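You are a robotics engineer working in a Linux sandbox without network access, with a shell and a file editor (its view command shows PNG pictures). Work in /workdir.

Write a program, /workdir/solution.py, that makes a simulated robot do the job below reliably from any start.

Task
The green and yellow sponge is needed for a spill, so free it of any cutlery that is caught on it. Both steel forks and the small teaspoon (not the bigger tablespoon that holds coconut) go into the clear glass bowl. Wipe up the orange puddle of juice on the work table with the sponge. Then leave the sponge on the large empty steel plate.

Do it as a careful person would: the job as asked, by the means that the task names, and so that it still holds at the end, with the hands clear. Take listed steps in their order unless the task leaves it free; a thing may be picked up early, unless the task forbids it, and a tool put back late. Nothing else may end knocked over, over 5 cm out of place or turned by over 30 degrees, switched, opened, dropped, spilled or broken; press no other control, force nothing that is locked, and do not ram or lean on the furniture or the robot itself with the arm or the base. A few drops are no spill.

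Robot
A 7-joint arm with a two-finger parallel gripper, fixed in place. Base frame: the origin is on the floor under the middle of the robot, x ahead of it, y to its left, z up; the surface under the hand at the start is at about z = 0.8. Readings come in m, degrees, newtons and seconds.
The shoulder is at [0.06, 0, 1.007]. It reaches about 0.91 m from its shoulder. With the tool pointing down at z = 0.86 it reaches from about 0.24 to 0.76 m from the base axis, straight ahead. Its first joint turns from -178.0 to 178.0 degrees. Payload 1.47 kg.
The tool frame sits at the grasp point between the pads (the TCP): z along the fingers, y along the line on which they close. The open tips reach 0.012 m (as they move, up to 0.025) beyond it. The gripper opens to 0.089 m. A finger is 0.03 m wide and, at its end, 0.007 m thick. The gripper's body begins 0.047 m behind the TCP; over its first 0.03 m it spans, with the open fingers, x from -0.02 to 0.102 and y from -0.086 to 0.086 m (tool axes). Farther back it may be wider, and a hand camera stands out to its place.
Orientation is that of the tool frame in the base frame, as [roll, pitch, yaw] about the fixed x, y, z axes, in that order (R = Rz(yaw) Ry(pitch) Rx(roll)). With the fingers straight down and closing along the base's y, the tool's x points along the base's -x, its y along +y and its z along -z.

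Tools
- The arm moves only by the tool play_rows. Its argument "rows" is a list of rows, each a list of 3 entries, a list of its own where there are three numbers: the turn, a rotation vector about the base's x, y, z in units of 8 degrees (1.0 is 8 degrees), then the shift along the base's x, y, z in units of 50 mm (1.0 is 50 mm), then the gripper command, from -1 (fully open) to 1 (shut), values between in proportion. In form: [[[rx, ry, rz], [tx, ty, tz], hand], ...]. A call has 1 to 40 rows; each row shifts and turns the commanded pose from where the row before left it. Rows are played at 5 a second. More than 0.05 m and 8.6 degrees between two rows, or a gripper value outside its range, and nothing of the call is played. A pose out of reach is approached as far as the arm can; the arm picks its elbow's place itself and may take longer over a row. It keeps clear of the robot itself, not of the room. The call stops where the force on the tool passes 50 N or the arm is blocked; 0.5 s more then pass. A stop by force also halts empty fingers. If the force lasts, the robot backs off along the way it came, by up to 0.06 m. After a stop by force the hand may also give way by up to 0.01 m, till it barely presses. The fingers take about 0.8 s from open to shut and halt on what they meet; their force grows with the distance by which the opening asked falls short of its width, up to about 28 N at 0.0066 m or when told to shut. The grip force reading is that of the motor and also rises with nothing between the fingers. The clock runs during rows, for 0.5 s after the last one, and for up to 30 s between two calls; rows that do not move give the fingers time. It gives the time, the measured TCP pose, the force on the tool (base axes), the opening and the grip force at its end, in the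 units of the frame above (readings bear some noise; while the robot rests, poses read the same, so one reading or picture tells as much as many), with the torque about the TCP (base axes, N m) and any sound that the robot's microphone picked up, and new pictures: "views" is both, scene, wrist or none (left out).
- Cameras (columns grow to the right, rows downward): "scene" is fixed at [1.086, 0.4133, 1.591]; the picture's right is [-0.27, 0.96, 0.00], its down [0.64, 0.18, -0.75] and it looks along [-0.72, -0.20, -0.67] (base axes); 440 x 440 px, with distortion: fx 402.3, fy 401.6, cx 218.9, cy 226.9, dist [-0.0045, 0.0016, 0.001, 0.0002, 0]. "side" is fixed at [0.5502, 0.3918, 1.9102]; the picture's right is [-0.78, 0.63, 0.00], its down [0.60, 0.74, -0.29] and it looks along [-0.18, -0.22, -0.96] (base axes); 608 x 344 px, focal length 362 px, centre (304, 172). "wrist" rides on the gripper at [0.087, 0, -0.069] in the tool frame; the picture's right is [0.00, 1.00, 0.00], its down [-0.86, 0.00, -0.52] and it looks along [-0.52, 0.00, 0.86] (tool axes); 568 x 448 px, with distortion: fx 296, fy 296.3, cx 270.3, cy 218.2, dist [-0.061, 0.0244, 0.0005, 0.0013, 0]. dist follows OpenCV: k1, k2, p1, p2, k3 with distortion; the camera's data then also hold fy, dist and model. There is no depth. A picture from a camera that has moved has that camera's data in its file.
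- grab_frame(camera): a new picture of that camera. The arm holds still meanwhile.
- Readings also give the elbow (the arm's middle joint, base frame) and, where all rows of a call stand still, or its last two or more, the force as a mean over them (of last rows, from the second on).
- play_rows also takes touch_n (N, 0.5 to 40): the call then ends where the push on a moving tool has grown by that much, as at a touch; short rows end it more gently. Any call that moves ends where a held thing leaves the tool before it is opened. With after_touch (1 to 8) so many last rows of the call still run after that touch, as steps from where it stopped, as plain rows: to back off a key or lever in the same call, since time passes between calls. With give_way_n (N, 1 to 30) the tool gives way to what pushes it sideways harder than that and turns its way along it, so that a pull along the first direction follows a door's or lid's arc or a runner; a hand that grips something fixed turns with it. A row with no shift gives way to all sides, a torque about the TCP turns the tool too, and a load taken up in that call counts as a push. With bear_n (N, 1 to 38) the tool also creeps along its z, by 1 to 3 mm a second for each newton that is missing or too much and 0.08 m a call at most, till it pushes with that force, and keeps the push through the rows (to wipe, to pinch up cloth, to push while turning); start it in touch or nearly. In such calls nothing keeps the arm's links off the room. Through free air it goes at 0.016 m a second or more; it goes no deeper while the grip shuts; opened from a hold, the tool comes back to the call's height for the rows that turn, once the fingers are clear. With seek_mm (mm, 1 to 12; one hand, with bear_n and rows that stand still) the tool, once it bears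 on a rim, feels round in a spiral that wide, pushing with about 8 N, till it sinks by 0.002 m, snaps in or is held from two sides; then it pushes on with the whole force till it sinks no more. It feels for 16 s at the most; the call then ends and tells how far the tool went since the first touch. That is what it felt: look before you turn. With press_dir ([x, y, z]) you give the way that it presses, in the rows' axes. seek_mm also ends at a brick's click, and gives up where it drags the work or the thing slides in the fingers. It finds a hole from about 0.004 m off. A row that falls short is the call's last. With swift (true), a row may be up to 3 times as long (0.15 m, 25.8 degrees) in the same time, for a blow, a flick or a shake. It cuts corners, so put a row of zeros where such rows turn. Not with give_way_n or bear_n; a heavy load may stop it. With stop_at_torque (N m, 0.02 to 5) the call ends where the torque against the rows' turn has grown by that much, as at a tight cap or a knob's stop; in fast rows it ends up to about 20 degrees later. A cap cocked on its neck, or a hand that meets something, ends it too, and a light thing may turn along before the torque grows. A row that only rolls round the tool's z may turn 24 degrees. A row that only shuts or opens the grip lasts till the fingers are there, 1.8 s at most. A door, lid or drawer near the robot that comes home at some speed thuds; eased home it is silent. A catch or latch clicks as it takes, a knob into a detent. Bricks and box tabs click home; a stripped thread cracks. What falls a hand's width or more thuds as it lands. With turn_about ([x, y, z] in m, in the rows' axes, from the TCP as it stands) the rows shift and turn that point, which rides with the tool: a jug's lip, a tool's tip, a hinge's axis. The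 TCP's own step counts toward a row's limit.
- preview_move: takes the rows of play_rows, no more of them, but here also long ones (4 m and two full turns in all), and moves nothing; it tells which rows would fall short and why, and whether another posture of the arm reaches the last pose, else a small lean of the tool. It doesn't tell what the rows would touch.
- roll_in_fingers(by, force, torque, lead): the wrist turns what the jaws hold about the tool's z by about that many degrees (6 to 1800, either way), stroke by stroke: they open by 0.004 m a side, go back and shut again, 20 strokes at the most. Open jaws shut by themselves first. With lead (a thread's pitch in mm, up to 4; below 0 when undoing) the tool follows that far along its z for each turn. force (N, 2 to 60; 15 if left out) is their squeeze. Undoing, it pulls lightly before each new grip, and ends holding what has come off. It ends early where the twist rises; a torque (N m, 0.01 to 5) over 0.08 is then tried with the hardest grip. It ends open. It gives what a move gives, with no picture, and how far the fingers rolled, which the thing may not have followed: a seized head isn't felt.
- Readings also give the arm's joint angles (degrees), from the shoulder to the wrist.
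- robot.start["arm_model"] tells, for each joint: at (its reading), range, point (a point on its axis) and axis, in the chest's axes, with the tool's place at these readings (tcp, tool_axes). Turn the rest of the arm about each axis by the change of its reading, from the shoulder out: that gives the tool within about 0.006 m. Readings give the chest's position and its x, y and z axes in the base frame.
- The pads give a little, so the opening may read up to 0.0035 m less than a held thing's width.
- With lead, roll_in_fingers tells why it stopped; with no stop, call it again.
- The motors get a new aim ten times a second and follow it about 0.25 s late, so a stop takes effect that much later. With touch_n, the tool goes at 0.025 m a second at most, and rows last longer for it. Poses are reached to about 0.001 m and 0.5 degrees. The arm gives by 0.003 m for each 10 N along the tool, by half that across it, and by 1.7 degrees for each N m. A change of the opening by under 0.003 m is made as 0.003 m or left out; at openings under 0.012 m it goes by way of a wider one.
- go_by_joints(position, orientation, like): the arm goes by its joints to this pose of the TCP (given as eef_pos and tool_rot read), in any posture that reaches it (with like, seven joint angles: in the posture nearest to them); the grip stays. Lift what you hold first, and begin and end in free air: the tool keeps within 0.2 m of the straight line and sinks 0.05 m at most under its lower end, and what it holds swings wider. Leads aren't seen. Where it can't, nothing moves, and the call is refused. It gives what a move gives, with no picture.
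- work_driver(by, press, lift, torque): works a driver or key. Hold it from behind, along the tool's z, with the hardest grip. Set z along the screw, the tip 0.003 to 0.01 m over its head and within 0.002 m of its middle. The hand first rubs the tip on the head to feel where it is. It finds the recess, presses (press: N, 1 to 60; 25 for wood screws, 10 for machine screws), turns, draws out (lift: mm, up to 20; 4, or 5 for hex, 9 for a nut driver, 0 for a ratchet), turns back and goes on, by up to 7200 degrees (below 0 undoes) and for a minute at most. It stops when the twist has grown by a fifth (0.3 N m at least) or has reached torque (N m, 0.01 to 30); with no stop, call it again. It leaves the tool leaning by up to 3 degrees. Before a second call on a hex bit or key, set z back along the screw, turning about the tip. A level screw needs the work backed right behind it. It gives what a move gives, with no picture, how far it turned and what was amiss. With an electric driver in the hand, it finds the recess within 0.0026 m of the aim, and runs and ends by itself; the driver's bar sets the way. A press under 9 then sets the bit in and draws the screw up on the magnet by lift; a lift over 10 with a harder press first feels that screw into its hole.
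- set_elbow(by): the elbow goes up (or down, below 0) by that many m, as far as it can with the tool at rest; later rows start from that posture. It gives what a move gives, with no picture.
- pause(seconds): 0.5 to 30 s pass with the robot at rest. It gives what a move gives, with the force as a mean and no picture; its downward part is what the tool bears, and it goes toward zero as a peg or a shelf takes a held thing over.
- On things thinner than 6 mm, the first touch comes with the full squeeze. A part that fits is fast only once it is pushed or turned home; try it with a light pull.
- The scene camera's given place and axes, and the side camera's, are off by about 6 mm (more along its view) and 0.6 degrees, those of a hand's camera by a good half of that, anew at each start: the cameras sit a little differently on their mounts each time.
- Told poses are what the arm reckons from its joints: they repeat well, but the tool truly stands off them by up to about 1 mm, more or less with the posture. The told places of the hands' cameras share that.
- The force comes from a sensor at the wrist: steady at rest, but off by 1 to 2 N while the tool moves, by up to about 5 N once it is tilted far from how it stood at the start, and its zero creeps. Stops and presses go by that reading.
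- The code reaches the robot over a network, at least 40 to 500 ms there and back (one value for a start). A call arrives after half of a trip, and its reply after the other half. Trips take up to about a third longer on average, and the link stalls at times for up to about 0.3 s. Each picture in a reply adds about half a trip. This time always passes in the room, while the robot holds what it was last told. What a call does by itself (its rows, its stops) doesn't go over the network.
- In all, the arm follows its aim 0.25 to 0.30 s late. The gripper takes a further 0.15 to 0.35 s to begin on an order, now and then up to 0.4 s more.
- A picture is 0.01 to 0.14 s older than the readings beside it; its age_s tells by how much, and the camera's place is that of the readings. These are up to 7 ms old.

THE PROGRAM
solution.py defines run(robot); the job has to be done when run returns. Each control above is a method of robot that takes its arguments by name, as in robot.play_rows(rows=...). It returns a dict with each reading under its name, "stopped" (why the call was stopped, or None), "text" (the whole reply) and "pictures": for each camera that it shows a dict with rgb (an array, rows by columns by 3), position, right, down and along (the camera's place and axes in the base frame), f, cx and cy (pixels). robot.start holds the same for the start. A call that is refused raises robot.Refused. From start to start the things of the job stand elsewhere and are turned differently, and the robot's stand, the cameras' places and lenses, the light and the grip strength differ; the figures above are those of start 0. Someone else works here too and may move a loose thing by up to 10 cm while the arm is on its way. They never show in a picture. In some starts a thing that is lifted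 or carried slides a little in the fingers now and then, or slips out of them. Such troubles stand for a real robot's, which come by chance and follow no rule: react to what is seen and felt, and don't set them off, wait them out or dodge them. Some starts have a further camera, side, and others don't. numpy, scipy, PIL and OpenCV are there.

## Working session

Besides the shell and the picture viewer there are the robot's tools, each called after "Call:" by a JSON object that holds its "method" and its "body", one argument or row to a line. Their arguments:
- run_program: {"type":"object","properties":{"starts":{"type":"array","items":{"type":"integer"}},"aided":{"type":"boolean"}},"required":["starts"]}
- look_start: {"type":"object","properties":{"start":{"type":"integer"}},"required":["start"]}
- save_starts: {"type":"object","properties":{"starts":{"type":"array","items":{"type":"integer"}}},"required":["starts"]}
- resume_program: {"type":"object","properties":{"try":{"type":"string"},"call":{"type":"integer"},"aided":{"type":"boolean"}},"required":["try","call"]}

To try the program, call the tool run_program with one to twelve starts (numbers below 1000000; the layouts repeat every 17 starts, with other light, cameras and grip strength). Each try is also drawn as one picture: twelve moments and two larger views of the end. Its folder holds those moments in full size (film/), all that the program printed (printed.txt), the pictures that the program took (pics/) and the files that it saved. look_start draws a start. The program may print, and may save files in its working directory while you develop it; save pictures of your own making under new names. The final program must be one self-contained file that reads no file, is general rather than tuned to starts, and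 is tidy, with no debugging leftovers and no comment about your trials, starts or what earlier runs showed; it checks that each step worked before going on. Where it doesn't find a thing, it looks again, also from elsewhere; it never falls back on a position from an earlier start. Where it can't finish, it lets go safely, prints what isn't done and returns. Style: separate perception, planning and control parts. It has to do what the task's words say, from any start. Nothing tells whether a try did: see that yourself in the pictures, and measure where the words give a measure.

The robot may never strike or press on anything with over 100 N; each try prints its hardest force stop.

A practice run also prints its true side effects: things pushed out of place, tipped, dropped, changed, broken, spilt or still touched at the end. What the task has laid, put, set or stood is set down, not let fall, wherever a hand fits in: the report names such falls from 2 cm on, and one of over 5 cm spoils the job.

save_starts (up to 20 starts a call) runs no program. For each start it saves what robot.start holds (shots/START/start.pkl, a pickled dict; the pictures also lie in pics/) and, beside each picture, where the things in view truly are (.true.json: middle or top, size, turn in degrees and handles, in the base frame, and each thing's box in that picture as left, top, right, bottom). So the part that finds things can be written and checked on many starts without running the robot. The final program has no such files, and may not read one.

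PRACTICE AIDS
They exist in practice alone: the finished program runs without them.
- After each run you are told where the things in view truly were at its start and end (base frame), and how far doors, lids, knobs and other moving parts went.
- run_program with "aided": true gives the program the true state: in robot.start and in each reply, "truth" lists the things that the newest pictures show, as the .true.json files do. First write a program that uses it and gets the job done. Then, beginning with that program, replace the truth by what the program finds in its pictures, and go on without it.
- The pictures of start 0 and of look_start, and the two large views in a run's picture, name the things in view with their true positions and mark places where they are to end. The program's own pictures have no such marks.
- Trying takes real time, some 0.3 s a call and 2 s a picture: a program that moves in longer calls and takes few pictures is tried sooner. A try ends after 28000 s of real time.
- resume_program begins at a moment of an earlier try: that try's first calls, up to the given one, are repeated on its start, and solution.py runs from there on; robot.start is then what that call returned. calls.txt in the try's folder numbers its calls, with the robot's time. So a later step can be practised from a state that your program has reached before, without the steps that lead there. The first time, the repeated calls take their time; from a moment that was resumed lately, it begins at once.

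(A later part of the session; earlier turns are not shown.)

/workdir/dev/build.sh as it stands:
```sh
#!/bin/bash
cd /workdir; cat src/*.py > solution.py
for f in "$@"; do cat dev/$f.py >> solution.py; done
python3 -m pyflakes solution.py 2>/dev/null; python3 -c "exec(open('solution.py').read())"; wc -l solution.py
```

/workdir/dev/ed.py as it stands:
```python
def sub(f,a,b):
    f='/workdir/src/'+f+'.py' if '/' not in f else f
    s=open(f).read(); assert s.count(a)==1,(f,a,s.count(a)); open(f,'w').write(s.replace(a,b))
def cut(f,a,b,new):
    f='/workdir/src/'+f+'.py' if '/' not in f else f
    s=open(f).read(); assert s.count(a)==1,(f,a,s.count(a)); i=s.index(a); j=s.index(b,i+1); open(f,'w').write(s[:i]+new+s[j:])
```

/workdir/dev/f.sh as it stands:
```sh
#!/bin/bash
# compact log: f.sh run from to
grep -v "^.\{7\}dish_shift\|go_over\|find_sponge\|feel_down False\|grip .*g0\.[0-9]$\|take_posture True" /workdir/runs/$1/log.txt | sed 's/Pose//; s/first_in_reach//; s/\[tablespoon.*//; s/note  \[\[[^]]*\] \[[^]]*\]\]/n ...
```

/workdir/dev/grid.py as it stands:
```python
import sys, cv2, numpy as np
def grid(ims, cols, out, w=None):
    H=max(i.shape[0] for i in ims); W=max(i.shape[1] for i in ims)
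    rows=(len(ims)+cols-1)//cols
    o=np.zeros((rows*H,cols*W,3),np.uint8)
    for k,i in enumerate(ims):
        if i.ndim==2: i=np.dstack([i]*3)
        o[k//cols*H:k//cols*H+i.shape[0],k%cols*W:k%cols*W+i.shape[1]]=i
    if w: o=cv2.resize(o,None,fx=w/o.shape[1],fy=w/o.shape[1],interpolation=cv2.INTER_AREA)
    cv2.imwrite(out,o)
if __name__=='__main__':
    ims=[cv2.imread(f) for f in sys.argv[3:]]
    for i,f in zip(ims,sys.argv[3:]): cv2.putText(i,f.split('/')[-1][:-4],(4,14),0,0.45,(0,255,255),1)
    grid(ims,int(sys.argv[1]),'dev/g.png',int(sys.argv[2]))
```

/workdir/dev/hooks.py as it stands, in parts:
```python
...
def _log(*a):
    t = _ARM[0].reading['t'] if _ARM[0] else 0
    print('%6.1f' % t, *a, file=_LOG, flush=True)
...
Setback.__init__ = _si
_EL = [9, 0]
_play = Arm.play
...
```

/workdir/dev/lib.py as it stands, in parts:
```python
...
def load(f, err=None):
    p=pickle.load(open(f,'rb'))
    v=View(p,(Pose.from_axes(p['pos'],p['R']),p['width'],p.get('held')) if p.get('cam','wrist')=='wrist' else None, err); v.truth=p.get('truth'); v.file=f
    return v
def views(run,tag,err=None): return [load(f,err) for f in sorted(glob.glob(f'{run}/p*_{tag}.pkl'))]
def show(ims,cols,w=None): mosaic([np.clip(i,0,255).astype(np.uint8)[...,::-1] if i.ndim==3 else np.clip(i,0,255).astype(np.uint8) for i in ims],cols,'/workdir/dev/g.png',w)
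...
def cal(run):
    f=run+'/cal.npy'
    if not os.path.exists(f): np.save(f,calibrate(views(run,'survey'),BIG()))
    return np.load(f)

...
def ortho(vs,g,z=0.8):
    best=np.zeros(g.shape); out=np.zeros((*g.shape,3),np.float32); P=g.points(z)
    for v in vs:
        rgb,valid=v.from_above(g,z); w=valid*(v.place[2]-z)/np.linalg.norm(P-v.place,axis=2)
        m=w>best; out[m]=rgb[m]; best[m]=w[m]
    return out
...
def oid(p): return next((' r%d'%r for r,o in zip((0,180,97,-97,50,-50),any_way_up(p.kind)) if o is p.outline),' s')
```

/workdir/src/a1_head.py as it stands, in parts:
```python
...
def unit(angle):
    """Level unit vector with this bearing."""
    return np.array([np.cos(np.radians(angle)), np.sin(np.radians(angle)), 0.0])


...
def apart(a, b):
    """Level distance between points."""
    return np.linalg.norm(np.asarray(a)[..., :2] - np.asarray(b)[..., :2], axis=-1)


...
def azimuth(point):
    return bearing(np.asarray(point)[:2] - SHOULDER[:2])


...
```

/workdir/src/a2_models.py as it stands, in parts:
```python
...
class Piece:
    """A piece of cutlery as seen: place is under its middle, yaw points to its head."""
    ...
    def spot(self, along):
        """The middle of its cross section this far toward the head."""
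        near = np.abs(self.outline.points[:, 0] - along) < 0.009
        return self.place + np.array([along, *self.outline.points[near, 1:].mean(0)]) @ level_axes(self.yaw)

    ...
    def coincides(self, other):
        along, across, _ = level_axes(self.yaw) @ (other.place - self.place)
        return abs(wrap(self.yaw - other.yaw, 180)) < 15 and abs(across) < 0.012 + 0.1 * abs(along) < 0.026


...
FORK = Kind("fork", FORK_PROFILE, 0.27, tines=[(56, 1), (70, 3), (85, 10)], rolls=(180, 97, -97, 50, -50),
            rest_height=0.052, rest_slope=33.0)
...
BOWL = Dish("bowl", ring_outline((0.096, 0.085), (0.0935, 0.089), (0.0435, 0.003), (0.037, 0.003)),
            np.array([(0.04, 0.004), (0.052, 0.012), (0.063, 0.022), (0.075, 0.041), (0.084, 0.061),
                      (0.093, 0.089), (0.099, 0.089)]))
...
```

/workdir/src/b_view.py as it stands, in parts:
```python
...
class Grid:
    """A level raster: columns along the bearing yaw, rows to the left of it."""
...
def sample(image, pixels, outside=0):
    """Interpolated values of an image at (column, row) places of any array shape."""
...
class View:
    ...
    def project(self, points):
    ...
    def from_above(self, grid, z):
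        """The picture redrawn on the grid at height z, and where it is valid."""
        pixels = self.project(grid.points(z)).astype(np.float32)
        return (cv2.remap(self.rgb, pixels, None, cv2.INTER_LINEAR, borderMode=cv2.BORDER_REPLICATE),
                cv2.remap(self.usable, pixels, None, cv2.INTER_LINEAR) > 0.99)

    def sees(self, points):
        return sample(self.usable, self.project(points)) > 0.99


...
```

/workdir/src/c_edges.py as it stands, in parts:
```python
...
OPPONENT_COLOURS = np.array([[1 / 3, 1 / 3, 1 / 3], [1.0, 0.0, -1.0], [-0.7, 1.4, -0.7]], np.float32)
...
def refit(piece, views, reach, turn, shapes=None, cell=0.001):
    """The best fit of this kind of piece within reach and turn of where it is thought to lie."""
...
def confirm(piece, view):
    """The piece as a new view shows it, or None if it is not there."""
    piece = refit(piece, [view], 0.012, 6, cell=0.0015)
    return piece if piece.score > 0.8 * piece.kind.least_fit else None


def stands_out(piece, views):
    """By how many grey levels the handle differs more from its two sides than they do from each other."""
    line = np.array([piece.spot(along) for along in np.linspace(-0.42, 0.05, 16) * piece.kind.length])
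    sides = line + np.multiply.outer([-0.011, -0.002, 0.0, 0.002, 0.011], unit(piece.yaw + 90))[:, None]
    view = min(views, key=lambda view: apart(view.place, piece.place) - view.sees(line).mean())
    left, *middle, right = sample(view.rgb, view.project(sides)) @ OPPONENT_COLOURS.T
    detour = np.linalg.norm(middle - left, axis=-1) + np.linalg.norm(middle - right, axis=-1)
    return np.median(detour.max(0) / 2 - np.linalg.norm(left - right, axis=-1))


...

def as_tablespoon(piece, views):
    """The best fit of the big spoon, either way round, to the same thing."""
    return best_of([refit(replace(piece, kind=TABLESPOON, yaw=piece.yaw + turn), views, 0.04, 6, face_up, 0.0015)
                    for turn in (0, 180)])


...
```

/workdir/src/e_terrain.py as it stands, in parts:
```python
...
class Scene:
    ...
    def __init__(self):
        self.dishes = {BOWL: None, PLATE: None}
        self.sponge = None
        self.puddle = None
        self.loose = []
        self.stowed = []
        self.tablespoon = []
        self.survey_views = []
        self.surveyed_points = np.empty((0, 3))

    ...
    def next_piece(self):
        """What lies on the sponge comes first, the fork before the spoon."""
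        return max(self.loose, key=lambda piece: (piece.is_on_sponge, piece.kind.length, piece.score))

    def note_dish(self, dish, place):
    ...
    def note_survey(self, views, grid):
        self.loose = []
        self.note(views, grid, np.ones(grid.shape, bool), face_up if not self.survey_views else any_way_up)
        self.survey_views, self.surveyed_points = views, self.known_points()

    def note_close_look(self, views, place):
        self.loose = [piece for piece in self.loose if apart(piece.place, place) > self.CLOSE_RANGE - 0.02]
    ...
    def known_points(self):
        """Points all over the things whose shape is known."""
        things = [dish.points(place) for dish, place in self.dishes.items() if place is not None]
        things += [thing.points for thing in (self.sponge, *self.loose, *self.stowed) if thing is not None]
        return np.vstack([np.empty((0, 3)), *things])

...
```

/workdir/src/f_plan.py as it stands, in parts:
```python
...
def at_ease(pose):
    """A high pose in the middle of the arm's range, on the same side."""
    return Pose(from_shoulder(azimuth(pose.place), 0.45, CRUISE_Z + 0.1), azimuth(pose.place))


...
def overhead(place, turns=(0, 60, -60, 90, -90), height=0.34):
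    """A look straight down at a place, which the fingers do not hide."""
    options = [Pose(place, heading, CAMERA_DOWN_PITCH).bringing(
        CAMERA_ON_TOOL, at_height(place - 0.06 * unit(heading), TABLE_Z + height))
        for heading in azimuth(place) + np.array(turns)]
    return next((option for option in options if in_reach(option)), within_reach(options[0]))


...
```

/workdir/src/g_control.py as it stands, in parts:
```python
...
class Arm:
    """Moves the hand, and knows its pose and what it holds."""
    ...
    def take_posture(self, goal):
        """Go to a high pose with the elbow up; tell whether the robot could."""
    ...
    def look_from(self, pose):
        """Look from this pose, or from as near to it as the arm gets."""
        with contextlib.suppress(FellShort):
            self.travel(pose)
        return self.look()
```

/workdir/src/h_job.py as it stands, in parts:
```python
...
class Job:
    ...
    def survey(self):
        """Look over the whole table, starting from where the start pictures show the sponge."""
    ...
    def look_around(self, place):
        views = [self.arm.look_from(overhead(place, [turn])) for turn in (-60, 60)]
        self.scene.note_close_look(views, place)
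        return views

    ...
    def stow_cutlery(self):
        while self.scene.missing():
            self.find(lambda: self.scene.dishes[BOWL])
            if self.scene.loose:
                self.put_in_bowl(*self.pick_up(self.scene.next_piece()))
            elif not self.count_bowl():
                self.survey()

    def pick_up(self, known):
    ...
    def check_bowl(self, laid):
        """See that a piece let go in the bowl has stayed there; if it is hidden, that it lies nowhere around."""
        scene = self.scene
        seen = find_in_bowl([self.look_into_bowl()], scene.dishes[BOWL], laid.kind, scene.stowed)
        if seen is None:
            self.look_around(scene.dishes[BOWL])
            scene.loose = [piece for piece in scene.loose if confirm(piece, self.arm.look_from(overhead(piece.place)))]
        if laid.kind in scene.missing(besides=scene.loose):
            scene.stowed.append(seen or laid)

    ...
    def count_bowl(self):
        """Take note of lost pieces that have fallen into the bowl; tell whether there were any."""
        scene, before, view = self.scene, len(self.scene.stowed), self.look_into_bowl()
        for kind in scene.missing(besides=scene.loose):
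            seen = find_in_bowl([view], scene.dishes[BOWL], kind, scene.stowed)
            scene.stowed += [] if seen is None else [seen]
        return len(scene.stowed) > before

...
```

Call:
{"method": "run_program", "body": {
  "starts": [0,1,2,3,4,5],
  "aided": true
}}

```text
start 0: the program ran to its end; ended at 453 s after 190 calls; force stops 0; side effects: none; picture: runs/015_start0/film.png
truly, at the start (base frame, m): fork middle [0.364, 0.262, 0.838], turned -45.0 degrees; glass mixing bowl middle [0.563, -0.045, 0.844], turned -107.0 degrees; teaspoon middle [0.34, 0.232, 0.838], turned -45.0 degrees; fork middle [0.403, 0.431, 0.811], turned -119.0 degrees; sponge middle [0.347, 0.247, 0.816]; draining plate middle [0.297, 0.58, 0.809], turned -45.0 degrees; pulse button middle [0.43, 0.687, 0.874], slid to -0.0 (shut 0.0, open 0.004); speed dial middle [0.389, 0.721, 0.868], turned to 0.0 degrees (shut 0.0, open 135.0); lid latch middle [0.614, 0.381, 0.904], slid to 0.0 (shut 0.0, open 0.009); grinder jar lid middle [0.53, 0.601, 0.823], turned -45.0 degrees; kitchen scale tare button middle [0.114, 0.688, 0.819], slid to -0.0 (shut 0.0, open 0.002); drive coupler middle [0.473, 0.785, 0.954], turned to -0.0 degrees (shut 0.0, open 360.0)
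truly, at the end (base frame, m): fork middle [0.599, -0.06, 0.858], turned 156.0 degrees; glass mixing bowl middle [0.563, -0.045, 0.844], turned -107.0 degrees; teaspoon middle [0.553, -0.024, 0.836], turned -97.0 degrees; fork middle [0.566, -0.012, 0.866], turned -121.0 degrees; sponge middle [0.293, 0.576, 0.82]; draining plate middle [0.297, 0.58, 0.809], turned -45.0 degrees; pulse button middle [0.43, 0.687, 0.874], slid to -0.0 (shut 0.0, open 0.004); speed dial middle [0.389, 0.721, 0.868], turned to 0.0 degrees (shut 0.0, open 135.0); kitchen scale tare button middle [0.114, 0.688, 0.819], slid to -0.0 (shut 0.0, open 0.002); grinder jar lid middle [0.53, 0.601, 0.823], turned -45.0 degrees; lid latch middle [0.614, 0.381, 0.904], slid to 0.0 (shut 0.0, open 0.009); mixer grinder middle [0.472, 0.784, 0.876], turned -45.0 degrees; kitchen scale middle [0.131, 0.788, 0.809], turned -42.0 degrees
truly, parts that move: pulse button slides from 0 (shut) to 4 (open) mm: -0 at the start, -0 to -0 on the way, -0 at the end; speed dial turns from 0 (shut) to 135 (open) degrees: 0 at the start, 0 to 0 on the way, 0 at the end; lid latch slides from 0 (shut) to 9 (open) mm: 0 at the start, 0 to 0 on the way, 0 at the end; kitchen scale tare button slides from 0 (shut) to 2 (open) mm: -0 at the start, -0 to -0 on the way, -0 at the end; drive coupler turns from 0 (shut) to 360 (open) degrees: -0 at the start, -0 to -0 on the way, -0 at the end; jar spindle turns from 0 (shut) to 360 (open) degrees: -0 at the start, -0 to -0 on the way, -0 at the end
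slips {2: (0, 0.6586142128035943)}
setback t=163 pic17: what the hand held has slipped out

start 1: the program ran to its end; ended at 588 s after 248 calls; force stops 0; side effects: teaspoon on the floor; picture: runs/015_start1/film.png
truly, at the start (base frame, m): fork middle [0.364, 0.333, 0.838], turned -45.0 degrees; glass mixing bowl middle [0.663, 0.007, 0.844], turned 34.0 degrees; teaspoon middle [0.34, 0.303, 0.838], turned -45.0 degrees; fork middle [0.592, 0.535, 0.811], turned -119.0 degrees; sponge middle [0.347, 0.318, 0.816]; draining plate middle [0.338, 0.564, 0.809], turned -126.0 degrees; kitchen scale tare button middle [0.114, 0.758, 0.819], slid to -0.0 (shut 0.0, open 0.002); pulse button middle [0.43, 0.758, 0.874], slid to -0.0 (shut 0.0, open 0.004); speed dial middle [0.389, 0.792, 0.868], turned to 0.0 degrees (shut 0.0, open 135.0)
truly, at the end (base frame, m): fork middle [0.702, 0.008, 0.859], turned 180.0 degrees; glass mixing bowl middle [0.663, 0.007, 0.844], turned 34.0 degrees; teaspoon middle [0.419, -0.313, 0.007], turned 111.0 degrees; fork middle [0.661, 0.046, 0.862], turned -108.0 degrees; sponge middle [0.341, 0.563, 0.82]; draining plate middle [0.338, 0.564, 0.809], turned -126.0 degrees; lid latch middle [0.614, 0.451, 0.904], slid to 0.0 (shut 0.0, open 0.009); pulse button middle [0.43, 0.758, 0.874], slid to -0.0 (shut 0.0, open 0.004); speed dial middle [0.389, 0.792, 0.868], turned to 0.0 degrees (shut 0.0, open 135.0); grinder jar lid middle [0.53, 0.672, 0.823], turned -45.0 degrees; kitchen scale tare button middle [0.114, 0.758, 0.819], slid to -0.0 (shut 0.0, open 0.002); grinder jar middle [0.665, 0.399, 0.856], turned -45.0 degrees; drive coupler middle [0.473, 0.856, 0.954], turned to -0.0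 degrees (shut 0.0, open 360.0); mixer grinder middle [0.472, 0.855, 0.876], turned -45.0 degrees; jar spindle middle [0.681, 0.383, 0.831], turned to -0.0 degrees (shut 0.0, open 360.0)
truly, parts that move: kitchen scale tare button slides from 0 (shut) to 2 (open) mm: -0 at the start, -0 to -0 on the way, -0 at the end; pulse button slides from 0 (shut) to 4 (open) mm: -0 at the start, -0 to -0 on the way, -0 at the end; speed dial turns from 0 (shut) to 135 (open) degrees: 0 at the start, 0 to 0 on the way, 0 at the end; lid latch slides from 0 (shut) to 9 (open) mm: 0 at the start, 0 to 0 on the way, 0 at the end; jar spindle turns from 0 (shut) to 360 (open) degrees: -0 at the start, -0 to -0 on the way, -0 at the end; drive coupler turns from 0 (shut) to 360 (open) degrees: -0 at the start, -0 to -0 on the way, -0 at the end
slips {2: (2, 0.8105816416145928), 'sponge': (2, 0.8196475688839372)}
setback t=188 pic21: what the hand held has slipped out
Not done: put the forks and the teaspoon into the bowl (it was not found anywhere on the table).
setback t=503 pic64: what the hand held has slipped out

start 2: the program ran to its end; ended at 386 s after 175 calls; force stops 0; side effects: none; picture: runs/015_start2/film.png
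truly, at the start (base frame, m): fork middle [0.329, 0.297, 0.838], turned -45.0 degrees; glass mixing bowl middle [0.565, -0.033, 0.844], turned -179.0 degrees; teaspoon middle [0.305, 0.268, 0.838], turned -45.0 degrees; fork middle [0.245, 0.345, 0.811], turned 47.0 degrees; sponge middle [0.311, 0.283, 0.816]; draining plate middle [0.288, 0.583, 0.809], turned -46.0 degrees
truly, at the end (base frame, m): fork middle [0.604, -0.037, 0.859], turned 177.0 degrees; glass mixing bowl middle [0.565, -0.033, 0.844], turned -179.0 degrees; teaspoon middle [0.537, -0.025, 0.838], turned -58.0 degrees; fork middle [0.561, -0.067, 0.862], turned 93.0 degrees; sponge middle [0.289, 0.58, 0.82]; draining plate middle [0.289, 0.583, 0.809], turned -46.0 degrees; pulse button middle [0.395, 0.722, 0.874], slid to -0.0 (shut 0.0, open 0.004); speed dial middle [0.354, 0.757, 0.868], turned to 0.0 degrees (shut 0.0, open 135.0); grinder jar lid middle [0.495, 0.636, 0.823], turned -45.0 degrees; lid latch middle [0.578, 0.416, 0.904], slid to 0.0 (shut 0.0, open 0.009); kitchen scale tare button middle [0.079, 0.723, 0.819], slid to -0.0 (shut 0.0, open 0.002); drive coupler middle [0.438, 0.82, 0.954], turned to -0.0 degrees (shut 0.0, open 360.0); mixer grinder middle [0.437, 0.819, 0.876], turned -45.0 degrees; kitchen scale middle [0.095, 0.824, 0.809], turned -42.0 degrees; grinder jar middle [0.63, 0.364, 0.856], turned -45.0 degrees
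truly, parts that move: kitchen scale tare button slides from 0 (shut) to 2 (open) mm: -0 at the start, -0 to -0 on the way, -0 at the end; pulse button slides from 0 (shut) to 4 (open) mm: -0 at the start, -0 to -0 on the way, -0 at the end; speed dial turns from 0 (shut) to 135 (open) degrees: 0 at the start, 0 to 0 on the way, 0 at the end; drive coupler turns from 0 (shut) to 360 (open) degrees: -0 at the start, -0 to -0 on the way, -0 at the end; lid latch slides from 0 (shut) to 9 (open) mm: 0 at the start, 0 to 0 on the way, 0 at the end; jar spindle turns from 0 (shut) to 360 (open) degrees: -0 at the start, -0 to -0 on the way, -0 at the end
slips {2: (0, 0.7877980983330434)}
setback t=149 pic17: what the hand held has slipped out

start 3: the program ran to its end; ended at 401 s after 194 calls; force stops 0; side effects: none; picture: runs/015_start3/film.png
truly, at the start (base frame, m): fork middle [0.364, 0.333, 0.838], turned -45.0 degrees; glass mixing bowl middle [0.606, 0.179, 0.844], turned 46.0 degrees; teaspoon middle [0.34, 0.303, 0.838], turned -45.0 degrees; fork middle [0.456, 0.261, 0.811], turned 46.0 degrees; sponge middle [0.347, 0.318, 0.816]; draining plate middle [0.297, 0.651, 0.809], turned -45.0 degrees
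truly, at the end (base frame, m): fork middle [0.589, 0.144, 0.864], turned 94.0 degrees; glass mixing bowl middle [0.606, 0.179, 0.844], turned 46.0 degrees; teaspoon middle [0.624, 0.185, 0.834], turned -155.0 degrees; fork middle [0.623, 0.201, 0.865], turned -120.0 degrees; sponge middle [0.294, 0.644, 0.82]; draining plate middle [0.297, 0.651, 0.809], turned -45.0 degrees; pulse button middle [0.43, 0.758, 0.874], slid to -0.0 (shut 0.0, open 0.004); speed dial middle [0.389, 0.792, 0.868], turned to 0.0 degrees (shut 0.0, open 135.0); kitchen scale tare button middle [0.114, 0.758, 0.819], slid to -0.0 (shut 0.0, open 0.002); grinder jar lid middle [0.53, 0.672, 0.823], turned -45.0 degrees; drive coupler middle [0.473, 0.856, 0.954], turned to -0.0 degrees (shut 0.0, open 360.0); lid latch middle [0.614, 0.451, 0.904], slid to 0.0 (shut 0.0, open 0.009); mixer grinder middle [0.472, 0.855, 0.876], turned -45.0 degrees; kitchen scale middle [0.13, 0.859, 0.809], turned -42.0 degrees
truly, parts that move: kitchen scale tare button slides from 0 (shut) to 2 (open) mm: -0 at the start, -0 to -0 on the way, -0 at the end; speed dial turns from 0 (shut) to 135 (open) degrees: 0 at the start, 0 to 0 on the way, 0 at the end; lid latch slides from 0 (shut) to 9 (open) mm: 0 at the start, 0 to 0 on the way, 0 at the end; drive coupler turns from 0 (shut) to 360 (open) degrees: -0 at the start, -0 to -0 on the way, -0 at the end; pulse button slides from 0 (shut) to 4 (open) mm: -0 at the start, -0 to -0 on the way, -0 at the end; jar spindle turns from 0 (shut) to 360 (open) degrees: -0 at the start, -0 to -0 on the way, -0 at the end
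slips {1: (2, 0.7788287245968691), 'sponge': (2, 0.7471283296596705)}
setback t=92 pic11: what the hand held has slipped out
setback t=320 pic34: what the hand held has slipped out

start 4: the program ran to its end; ended at 626 s after 247 calls; force stops 0; side effects: none; picture: runs/015_start4/film.png
truly, at the start (base frame, m): fork middle [0.364, 0.262, 0.838], turned -45.0 degrees; glass mixing bowl middle [0.636, 0.042, 0.844], turned -52.0 degrees; teaspoon middle [0.34, 0.232, 0.838], turned -45.0 degrees; fork middle [0.448, 0.16, 0.811], turned 85.0 degrees; sponge middle [0.347, 0.247, 0.816]; draining plate middle [0.297, 0.58, 0.809], turned -45.0 degrees
truly, at the end (base frame, m): fork middle [0.365, 0.193, 0.811], turned -135.0 degrees; glass mixing bowl middle [0.636, 0.042, 0.844], turned -52.0 degrees; teaspoon middle [0.643, 0.055, 0.835], turned -174.0 degrees; fork middle [0.652, 0.073, 0.861], turned -113.0 degrees; sponge middle [0.296, 0.579, 0.82]; draining plate middle [0.297, 0.58, 0.809], turned -45.0 degrees; pulse button middle [0.43, 0.687, 0.874], slid to -0.0 (shut 0.0, open 0.004); speed dial middle [0.389, 0.721, 0.868], turned to 0.0 degrees (shut 0.0, open 135.0); kitchen scale tare button middle [0.114, 0.688, 0.819], slid to -0.0 (shut 0.0, open 0.002); grinder jar lid middle [0.53, 0.601, 0.823], turned -45.0 degrees; drive coupler middle [0.473, 0.785, 0.954], turned to -0.0 degrees (shut 0.0, open 360.0); lid latch middle [0.614, 0.381, 0.904], slid to 0.0 (shut 0.0, open 0.009); mixer grinder middle [0.472, 0.784, 0.876], turned -45.0 degrees; kitchen scale middle [0.131, 0.788, 0.809], turned -42.0 degrees
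truly, parts that move: lid latch slides from 0 (shut) to 9 (open) mm: 0 at the start, 0 to 0 on the way, 0 at the end; jar spindle turns from 0 (shut) to 360 (open) degrees: -0 at the start, -0 to -0 on the way, -0 at the end; speed dial turns from 0 (shut) to 135 (open) degrees: 0 at the start, 0 to 0 on the way, 0 at the end; drive coupler turns from 0 (shut) to 360 (open) degrees: -0 at the start, -0 to -0 on the way, -0 at the end; kitchen scale tare button slides from 0 (shut) to 2 (open) mm: -0 at the start, -0 to -0 on the way, -0 at the end; pulse button slides from 0 (shut) to 4 (open) mm: -0 at the start, -0 to -0 on the way, -0 at the end
slips {1: (2, 0.46418580119033315), 'sponge': (1, 0.3453203514188852)}
setback t=95 pic11: what the hand held has slipped out
Not done: put the forks and the teaspoon into the bowl (it was not found anywhere on the table).
setback t=522 pic61: what the hand held has slipped out

start 5: the program ran to its end; ended at 418 s after 191 calls; force stops 0; side effects: none; picture: runs/015_start5/film.png
truly, at the start (base frame, m): fork middle [0.4, 0.297, 0.838], turned -45.0 degrees; glass mixing bowl middle [0.673, 0.034, 0.844], turned -36.0 degrees; teaspoon middle [0.375, 0.268, 0.838], turned -45.0 degrees; fork middle [0.476, 0.343, 0.811], turned 158.0 degrees; sponge middle [0.382, 0.283, 0.816]; draining plate middle [0.3, 0.639, 0.809], turned -51.0 degrees; lid latch middle [0.649, 0.416, 0.904], slid to 0.0 (shut 0.0, open 0.009)
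truly, at the end (base frame, m): fork middle [0.691, 0.066, 0.861], turned -115.0 degrees; glass mixing bowl middle [0.673, 0.034, 0.844], turned -36.0 degrees; teaspoon middle [0.696, 0.04, 0.835], turned 160.0 degrees; fork middle [0.682, 0.001, 0.864], turned 127.0 degrees; sponge middle [0.299, 0.634, 0.82]; draining plate middle [0.3, 0.639, 0.809], turned -51.0 degrees; kitchen scale tare button middle [0.149, 0.723, 0.819], slid to -0.0 (shut 0.0, open 0.002); pulse button middle [0.466, 0.722, 0.874], slid to -0.0 (shut 0.0, open 0.004); speed dial middle [0.424, 0.757, 0.868], turned to 0.0 degrees (shut 0.0, open 135.0); kitchen scale middle [0.166, 0.824, 0.809], turned -42.0 degrees; drive coupler middle [0.509, 0.82, 0.954], turned to -0.0 degrees (shut 0.0, open 360.0); grinder jar lid middle [0.565, 0.637, 0.823], turned -45.0 degrees; mixer grinder middle [0.508, 0.819, 0.876], turned -45.0 degrees; lid latch middle [0.649, 0.416, 0.904], slid to 0.0 (shut 0.0, open 0.009)
truly, parts that move: lid latch slides from 0 (shut) to 9 (open) mm: 0 at the start, 0 to 0 on the way, 0 at the end; jar spindle turns from 0 (shut) to 360 (open) degrees: -0 at the start, -0 to -0 on the way, -0 at the end; speed dial turns from 0 (shut) to 135 (open) degrees: 0 at the start, 0 to 0 on the way, 0 at the end; drive coupler turns from 0 (shut) to 360 (open) degrees: -0 at the start, -0 to -0 on the way, -0 at the end; pulse button slides from 0 (shut) to 4 (open) mm: -0 at the start, -0 to -0 on the way, -0 at the end; kitchen scale tare button slides from 0 (shut) to 2 (open) mm: -0 at the start, -0 to -0 on the way, -0 at the end
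slips {1: (2, 0.20410509153079404)}
setback t=91 pic11: what the hand held has slipped out
setback t=189 pic20: the sponge had to be pushed aside
```

```bash
cd /workdir && dev/f.sh 015_start4 80 140 | cut -c1-170; cat > dev/t20.py <<'EOF'
exec(open('dev/lib.py').read())
run='runs/015_start4'; c=cal(run)
ims=[]
for n in ('p012_lookaround','p013_lookaround'):
    v=load(f'{run}/{n}.pkl',c); g=Grid((0.38,0.2),(0.3,0.3),0.0006); ims.append(v.from_above(g,0.805)[0])
show(ims,2)
EOF
python3 dev/t20.py
```

```text
  82.9 grip  ([.362,.264,.858] h136 p-0 r-0) F[-.2,.2,.5] w.0084 g28.0
  86.2  ([.663,.044,.871] h4 p33 r0) 
  94.2 DEV SLIP 1 ([.439,.13,1.02] h57 p20 r0)
  95.0 SETBACK what the hand held has slipped out ([.439,.13,1.02] h57 p20 r0) F[.2,.3,.5] w.0000 g22.6
 107.2    pic 13 lookaround 
 107.2 note [teaspoon(.83 [.34,.234,.828] -44 o0) fork(.68 [.448,.16,.8] 84 o0) fork(.68 [.459,.158,.8] -172 o0)] 
 126.6    pic 15 follow teas[.34,.232,.838] spon[.347,.247,.816]
 126.6 follow teaspoon(.79 [.342,.23,.828] -44 o0) 
 131.7    pic 16 follow teas[.34,.232,.838] spon[.347,.247,.816]
 131.7 follow teaspoon(.58 [.342,.232,.828] -43 o0) 
 137.6 feel_down True ([.34,.234,.858] h137 p-0 r0) F[-.7,-.6,1.5] w.0168 g.0 goal z .820
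```

View /workdir/dev/g.png

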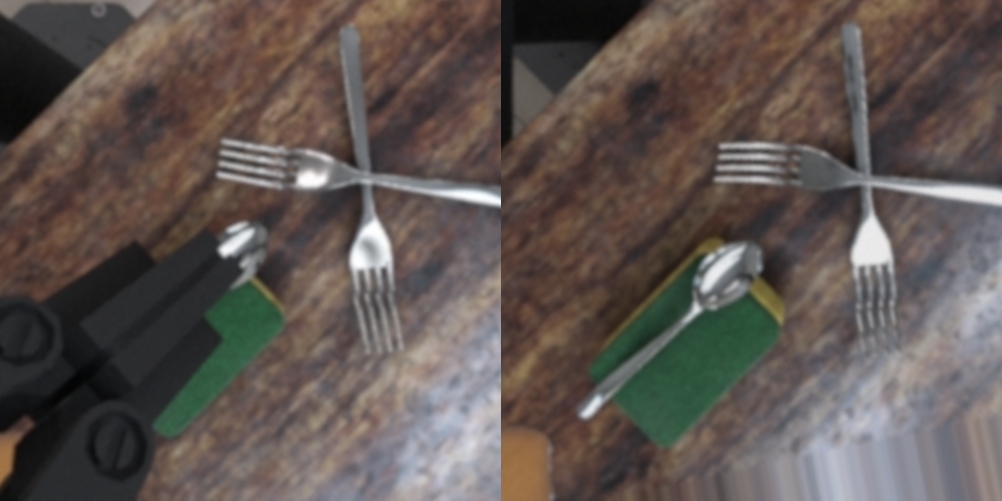

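```bash
cd /workdir && dev/f.sh 015_start4 170 470 | cut -c1-170 | grep -v survey; cat > dev/t20.py <<'EOF'
exec(open('dev/lib.py').read())
run='runs/015_start4'; c=cal(run)
ims=[]
vs=views(run,'survey',c)
for k in (8,16):
    ims.append(ortho(vs[k:k+8],Grid((0.38,0.2),(0.36,0.36),0.0008),0.805))
show(ims,2)
EOF
python3 dev/t20.py
```

```text
 173.1    pic 20 pickup fork[.459,.158,.813] fork[.448,.16,.811]
 175.0    pic 21 pickup fork[.459,.158,.813] fork[.448,.16,.811]
 176.4    pic 22 pickup fork[.459,.158,.813] fork[.448,.16,.811] spon[.346,.248,.816]
 176.4  Pinch(along=-.045,turn=180,pitch=0,roll=0) 
 187.6    pic 23 follow fork[.459,.158,.813] fork[.448,.16,.811]
 187.6 follow fork(.58 [.45,.163,.8] 84 o0) 
 193.1    pic 24 follow fork[.459,.158,.813] fork[.448,.16,.811]
 193.1 follow fork(.47 [.449,.164,.8] 84 o0) 
 199.7 feel_down True ([.445,.119,.826] h-95 p-0 r0) F[-.4,.3,.8] w.0168 g.0 goal z .820
 202.0 grip  ([.445,.12,.827] h-95 p-0 r0) F[-.3,.3,.7] w.0104 g27.7
 205.6  ([.662,.091,.898] h64 p33 r0) 
 213.6 take_posture False [119.0,-4.4,-101.1,98.3,-15.7,52.5,-49.4]
 213.6    pic 25 dishshift teas[.642,.044,.834] fork[.651,.07,.984]
 222.2 feel_down True ([.66,.092,.898] h64 p33 r0) F[-.3,.8,.8] w.0104 g28.1 goal z .883
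 222.2    pic 26 dishshift teas[.643,.054,.835] fork[.65,.071,.864]
 231.9    pic 27 checkbowl teas[.643,.055,.835]
 231.9 find_in_bowl None 
 246.8    pic 28 lookaround teas[.643,.055,.835] fork[.652,.073,.861]
 251.6    pic 29 lookaround teas[.643,.055,.835]
 251.6 note [fork(.68 [.459,.158,.8] -172 o0)] 
 267.3    pic 30 checkbowl fork[.364,.193,.811]
 308.7 note [] 
 343.5    pic 40 countbowl teas[.643,.055,.835]
 343.5 find_in_bowl None 
 377.8 note [] 
 413.1    pic 49 countbowl teas[.643,.055,.835]
 413.1 find_in_bowl None 
 443.8 note [] 
```

View /workdir/dev/g.png

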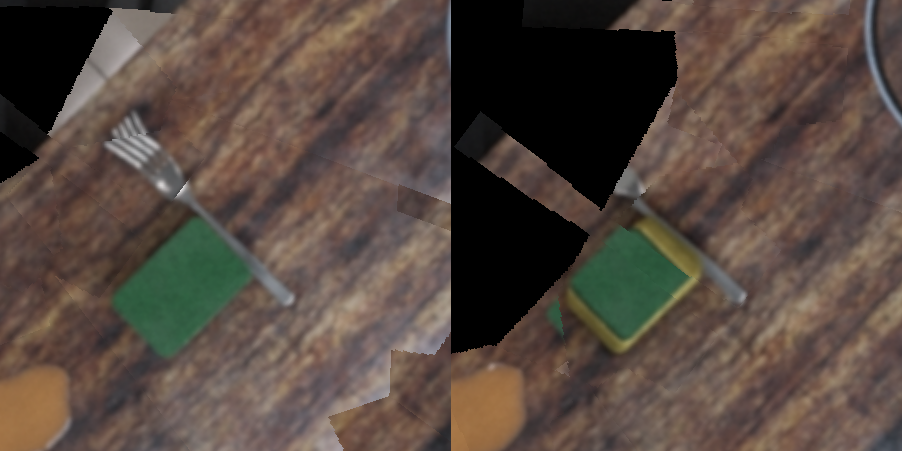

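```bash
cd /workdir && cat > dev/t23.py <<'EOF'
exec(open('dev/lib.py').read())
run='runs/015_start4'; c=cal(run)
vs=views(run,'survey',c)
p=Piece(FORK,FORK.face_up,np.array([0.364,0.193,0.8]),-135,0)
for k in (8,16,24):
    V=vs[k:k+8]; q=refit(p,V,0.01,6,any_way_up,0.0015); print(k,round(q.score,2),oid(q),q.place.round(3),q.yaw,round(stands_out(q,V),1), [round(refit(p,[v],0.006,3,None,0.0015).score,2) for v in V if v.sees(p.points).mean()>0.5], [round(stands_out(q,[v]),1) for v in V if v.sees(p.points).mean()>0.5])
v=load(run+'/p030_checkbowl.pkl',c); q=refit(p,[v],0.01,6,any_way_up,0.0015); print(q.score, stands_out(q,[v]))
EOF
python3 dev/t23.py; cat dev/t17.py | head -40; dev/f.sh 015_start5 85 260 | cut -c1-160
```

```text
8 0.43  r0 [0.364 0.193 0.8  ] -135.0 -12.8 [0.49, 0.37, -0.05] [np.float32(32.2), np.float32(-25.2), np.float32(-0.8)]
16 0.24  r0 [0.365 0.192 0.8  ] -135.0 -11.3 [0.14] [np.float32(-22.4)]
24 0.4  r0 [0.364 0.193 0.8  ] -135.0 -17.4 [0.47, 0.11] [np.float32(61.9), np.float32(-13.6)]
0.48999276757240295 26.253637
exec(open('dev/lib.py').read())
from multiprocessing import Pool
cv2.setNumThreads(1)
def one(f):
    run=os.path.dirname(f); e=cal(run); v=load(f,e); sv=views(run,'survey',e)[:8]
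    b=at_height(alltruth(sv,'glass mixing bowl')[0]['centre'],0.8); s=run[-6:]+' '+f[len(run)+2:len(run)+5]
    for kind in (FORK,TEASPOON):
        lf=kind.least_fit; kind.least_fit=-1; st=[]
        for _ in range(3 if kind is FORK else 2):
            p=find_in_bowl([v],b,kind,st+(forks if kind is TEASPOON else []))
            if p: st.append(p)
        kind.least_fit=lf; forks=[p for p in st if p.score>0.27][:2]
        s+=' | '+' '.join('%.2f@%.0f'%(p.score,wrap(p.yaw)) for p in st)
    return s
fs=[f for r in sys.argv[1:] for f in sorted(glob.glob(r+'/p*_checkbowl.pkl'))]
with Pool(2) as P: print('\n'.join(P.map(one,fs)))
  91.2 SETBACK what the hand held has slipped out ([.435,.252,1.02] h109 p7 r-0) F[.0,-.5,-.3] w.0000 g22.8
  97.7    pic 12 lookaround fork[.453,.278,.813] teas[.381,.268,.838] spon[.382,.282,.816]
 104.1    pic 13 lookaround 
 104.1 note [teaspoon(1.06 [.381,.27,.828] -44 o0) fork(.78 [.454,.279,.8] -70 o0) fork(.65 [.477,.344,.8] 159 o0)] 
 117.8    pic 14 pickup teas[.381,.268,.838] spon[.382,.282,.816]
 117.8  Pinch(along=-.003,turn=180,pitch=0,roll=0) 
 125.8    pic 15 follow fork[.453,.278,.813] teas[.381,.268,.838] fork[.476,.343,.811] spon[.382,.282,.816]
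 125.8 follow teaspoon(.88 [.384,.267,.828] -44 o0) 
 137.0 feel_down True ([.386,.267,.857] h138 p-0 r-0) F[.0,-.6,.8] w.0169 g.2 goal z .820
 139.4 grip  ([.386,.267,.858] h138 p-0 r0) F[-.1,-.8,.1] w.0065 g27.5
 142.3  ([.677,.033,.858] h3 p9 r0) 
 149.2    pic 17 dishshift teas[.686,.034,1.0]
 158.0 feel_down True ([.677,.034,.855] h3 p9 r0) F[.1,-.8,.1] w.0031 g25.0 goal z .843
 158.0    pic 18 dishshift teas[.684,.037,.839]
 164.8    pic 19 checkbowl teas[.691,.033,.834]
 164.8 find_in_bowl teaspoon(.63 [.687,.035,.826] 167 o-1) 
 174.9    pic 20 pickup fork[.453,.278,.813] spon[.382,.282,.816]
 176.6 grip  ([.373,.221,1.036] h35 p31 r0) F[.4,-.9,.4] w.0000 g22.7
 189.0 SETBACK the sponge had to be pushed aside ([.405,.29,.844] h111 p0 r0) F[.3,-.7,-.3] w.0000 g22.1
 198.9    pic 21 lookaround fork[.453,.278,.813] fork[.476,.343,.811] spon[.357,.275,.816]
 205.5    pic 22 lookaround fork[.453,.278,.813]
 205.5 note [fork(.77 [.454,.279,.8] -70 o0) fork(.68 [.477,.342,.8] 158 o0)] 
 222.9    pic 23 pickup fork[.453,.278,.813] spon[.357,.275,.816]
 222.9  Pinch(along=-.003,turn=180,pitch=0,roll=0) 
 231.4    pic 24 follow fork[.453,.278,.813] fork[.476,.343,.811] spon[.357,.275,.816]
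 231.4 follow fork(.80 [.454,.275,.8] -69 o0) 
 236.7    pic 25 follow fork[.453,.278,.813] fork[.476,.343,.811] spon[.357,.275,.816]
 236.7 follow fork(.44 [.455,.273,.8] -69 o0) 
 243.0 feel_down True ([.454,.275,.825] h111 p-0 r0) F[.0,-.9,.2] w.0169 g.1 goal z .820
 246.2 grip  ([.454,.275,.825] h111 p-0 r0) F[.0,-.9,.0] w.0081 g28.0
 249.6  ([.685,.053,.871] h63 p33 r0) 
 254.2    pic 26 dishshift fork[.689,.062,1.011] teas[.691,.033,.834]
```

```bash
cd /workdir && cat > /tmp/e.py <<'EOF'
exec(open('/workdir/dev/ed.py').read())
cut('c_edges','def stands_out(piece, views):','def as_tablespoon','''def stands_out(piece, view):
    """By how many grey levels the handle differs more from its two sides than they do from each other."""
    line = np.array([piece.spot(along) for along in np.linspace(-0.42, 0.05, 16) * piece.kind.length])
    sides = line + np.multiply.outer([-0.011, -0.002, 0.0, 0.002, 0.011], unit(piece.yaw + 90))[:, None]
    left, *middle, right = sample(view.rgb, view.project(sides)) @ OPPONENT_COLOURS.T
    detour = np.linalg.norm(middle - left, axis=-1) + np.linalg.norm(middle - right, axis=-1)
    return np.median((detour.max(0) / 2 - np.linalg.norm(left - right, axis=-1)) * view.sees(line))


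def is_credible(piece, views):
    nearest = sorted(views, key=lambda view: apart(view.place, piece.place) - view.sees(piece.points).mean())[:2]
    return (piece.score > piece.kind.least_fit + piece.outline.doubt
            and any(stands_out(piece, view) > 4 for view in nearest))


''')
sub('e_terrain','''        """What lies on the sponge comes first, the fork before the spoon."""
        return max(self.loose, key=lambda piece: (piece.is_on_sponge, piece.kind.length, piece.score))
''','''        """What lies on the sponge comes first; then what has been moved, as it may lie on top of another."""
        def urgency(piece):
            moved = not any(piece.coincides(other) for other in self.first_seen)
            return piece.is_on_sponge, moved, piece.kind.length, piece.score

        return max(self.loose, key=urgency)
''')
sub('e_terrain','        self.tablespoon = []\n','        self.tablespoon = []\n        self.first_seen = []\n')
sub('e_terrain','        self.survey_views, self.surveyed_points = views, self.known_points()\n','        self.survey_views, self.surveyed_points = views, self.known_points()\n        self.first_seen = self.first_seen or list(self.loose)\n')
sub('h_job','''            self.look_around(scene.dishes[BOWL])
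            scene.loose = [piece for piece in scene.loose if confirm(piece, self.arm.look_from(overhead(piece.place)))]
''','''            known = list(scene.loose)
            self.look_around(scene.dishes[BOWL])
            scene.loose = [piece for piece in scene.loose if any(piece.coincides(other) for other in known)
                           or confirm(piece, self.arm.look_from(overhead(piece.place)))]
''')
sub('h_job','''            elif not self.count_bowl():
                self.survey()
''','''            else:
                self.seek_cutlery()

    def seek_cutlery(self):
        """Look for lost pieces in the bowl, then beside the sponge, then over the whole table."""
        if self.count_bowl():
            return
        if self.scene.sponge is not None:
            self.look_around(self.scene.sponge.place)
        if not self.scene.loose:
            self.survey()
''')
sub('/workdir/dev/hooks.py','_EL = [9, 0]','''_tp = Arm.take_posture
class _Spy:
    def __init__(s, r): s.r = r
    def __getattr__(s, n): return getattr(s.r, n)
    def go_by_joints(s, **k):
        try: return s.r.go_by_joints(**k)
        except s.r.Refused as e: _log('REFUSED', str(e)[:300], k); raise
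_ai = Arm.__init__
def _ai2(self, robot): _ai(self, _Spy(robot))
Arm.__init__ = _ai2
_EL = [9, 0]''')
EOF
python3 /tmp/e.py; grep -h "take_posture False" runs/01[45]_*/log.txt; grep -n "" runs/015_start4/calls.txt | awk '$2>203 && $2<216'; grep -h "take_posture True" runs/01[45]_*/log.txt | wc -l
cat > dev/exp6.py <<'EOF'

def run(robot):
    arm = Arm(robot); print(arm.reading['joint angles'], arm.pose)
    goal = arm.pose
    o = Rotation.from_matrix(goal.axes).as_euler("xyz", degrees=True).tolist()
    for like in ([azimuth(goal.place), -30, 0, 120, 0, 60, azimuth(goal.place) - goal.heading], ):
        try: print(robot.go_by_joints(position=goal.place.tolist(), orientation=o, like=like)['joint angles'])
        except robot.Refused as e: print('refused', e)
    r = robot.set_elbow(by=0.2); print(r['text'][:400])
    arm.reading = r
    print(arm.take_posture(at_ease(arm.pose)), arm.reading['joint angles'])
    print(arm.take_posture(goal), arm.reading['joint angles'])
EOF
dev/build.sh exp6
```

```text
   0.0 take_posture False [-82.4, -43.4, 41.7, 109.2, 28.2, 104.2, 138.1]
 213.6 take_posture False [119.0, -40.4, -101.1, 98.3, -15.7, 52.5, -49.4]
98:98 203.5 s play_rows
99:99 205.6 s play_rows
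100:100 206.1 s preview_move
101:101 213.6 s play_rows
102:102 213.9 s grab_frame
103:103 215.2 s play_rows
120
1619 solution.py
```

Call:
{"method": "resume_program", "body": {
  "try": "015_start4",
  "call": 101,
  "aided": false
}}

```text
start 4: the program ran to its end; ended at 221 s after 4 calls; force stops 0; side effects: fork is still touched; sponge was laid on the spill, not wiped over it; picture: runs/016_start4/film.png
truly, at the start (base frame, m): fork middle [0.364, 0.262, 0.838], turned -45.0 degrees; glass mixing bowl middle [0.636, 0.042, 0.844], turned -52.0 degrees; teaspoon middle [0.34, 0.232, 0.838], turned -45.0 degrees; fork middle [0.448, 0.16, 0.811], turned 85.0 degrees; sponge middle [0.347, 0.247, 0.816]; draining plate middle [0.297, 0.58, 0.809], turned -45.0 degrees
truly, at the end (base frame, m): fork middle [0.364, 0.193, 0.811], turned -135.0 degrees; glass mixing bowl middle [0.636, 0.042, 0.844], turned -52.0 degrees; teaspoon middle [0.642, 0.044, 0.834], turned -177.0 degrees; fork middle [0.652, 0.069, 0.982], turned -116.0 degrees; sponge middle [0.346, 0.248, 0.816]; draining plate middle [0.297, 0.58, 0.809], turned -45.0 degrees; tablespoon middle [0.789, 0.16, 0.809], turned -56.0 degrees; coconut slice middle [0.755, 0.206, 0.811], turned -57.0 degrees; coconut slice middle [0.744, 0.21, 0.806], turned -56.0 degrees; coconut slice middle [0.763, 0.213, 0.808], turned -55.0 degrees; jar spindle middle [0.681, 0.312, 0.831], turned to -0.0 degrees (shut 0.0, open 360.0); grinder jar middle [0.665, 0.329, 0.856], turned -45.0 degrees; lid latch middle [0.614, 0.381, 0.904], slid to 0.0 (shut 0.0, open 0.009); measuring cup middle [0.969, 0.092, 0.817], turned -53.0 degrees; dough ball middle [0.93, -0.074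, 0.816]; small steel plate middle [0.972, -0.088, 0.809], turned -45.0 degrees
truly, parts that move: lid latch slides from 0 (shut) to 9 (open) mm: 0 at the start, 0 to 0 on the way, 0 at the end; jar spindle turns from 0 (shut) to 360 (open) degrees: -0 at the start, -0 to -0 on the way, -0 at the end; speed dial turns from 0 (shut) to 135 (open) degrees: 0 at the start, 0 to 0 on the way, 0 at the end; drive coupler turns from 0 (shut) to 360 (open) degrees: -0 at the start, -0 to -0 on the way, -0 at the end; kitchen scale tare button slides from 0 (shut) to 2 (open) mm: -0 at the start, -0 to -0 on the way, -0 at the end
[119.0, -40.4, -101.1, 98.3, -15.7, 52.5, -49.4] Pose(place=array([0.6627, 0.0909, 1.0197]), heading=np.float64(64.20804837485974), pitch=np.float64(32.70015869216132), roll=np.float64(0.16830205663546852))
refused it found no way there; nothing moved
t: 215.3
eef_pos: [0.6624, 0.0911, 1.0196]
tool_rot: [-179.9, -32.8, 64.1]
wrist_force: [0.1, 0.7, 0.2]
wrist_torque: [-0.13, 0.03, -0.02]
width: 0.0104
grip_force: 28.6
joint angles: [136.4, -21.1, -129.5, 98.5, 15.7, 52.4, -69.4]
elbow: [0.187, -0.0649, 1.268]
out of reach, approached as far as the arm can: row 1
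chest position: [0.0, -0.0001, 1.0069]
chest axes: [[1.0, 0.0, 0.0], [0.0, 1.0, 0.0
True [11.4, -4.6, -2.6, 96.9, -0.4, 87.9, 0.2]
True [-3.0, 14.9, 2.5, 97.0, 34.6, 58.1, -80.7]
```

```bash
cd /workdir && grep -l "0.0 take_posture False" runs/*/log.txt; grep -h "take_posture" runs/01[45]_*/log.txt | awk '{print $3, $4, $5, $6}' | tr -d '[,' | awk '{a=$4<0?-$4:$4; h[int(a/10)]++} END {for (k in h) print k*10, h[k]}' | sort -n
```

```text
runs/012_start14/log.txt
runs/014_start25/log.txt
0 40
10 31
20 49
40 1
100 1
```

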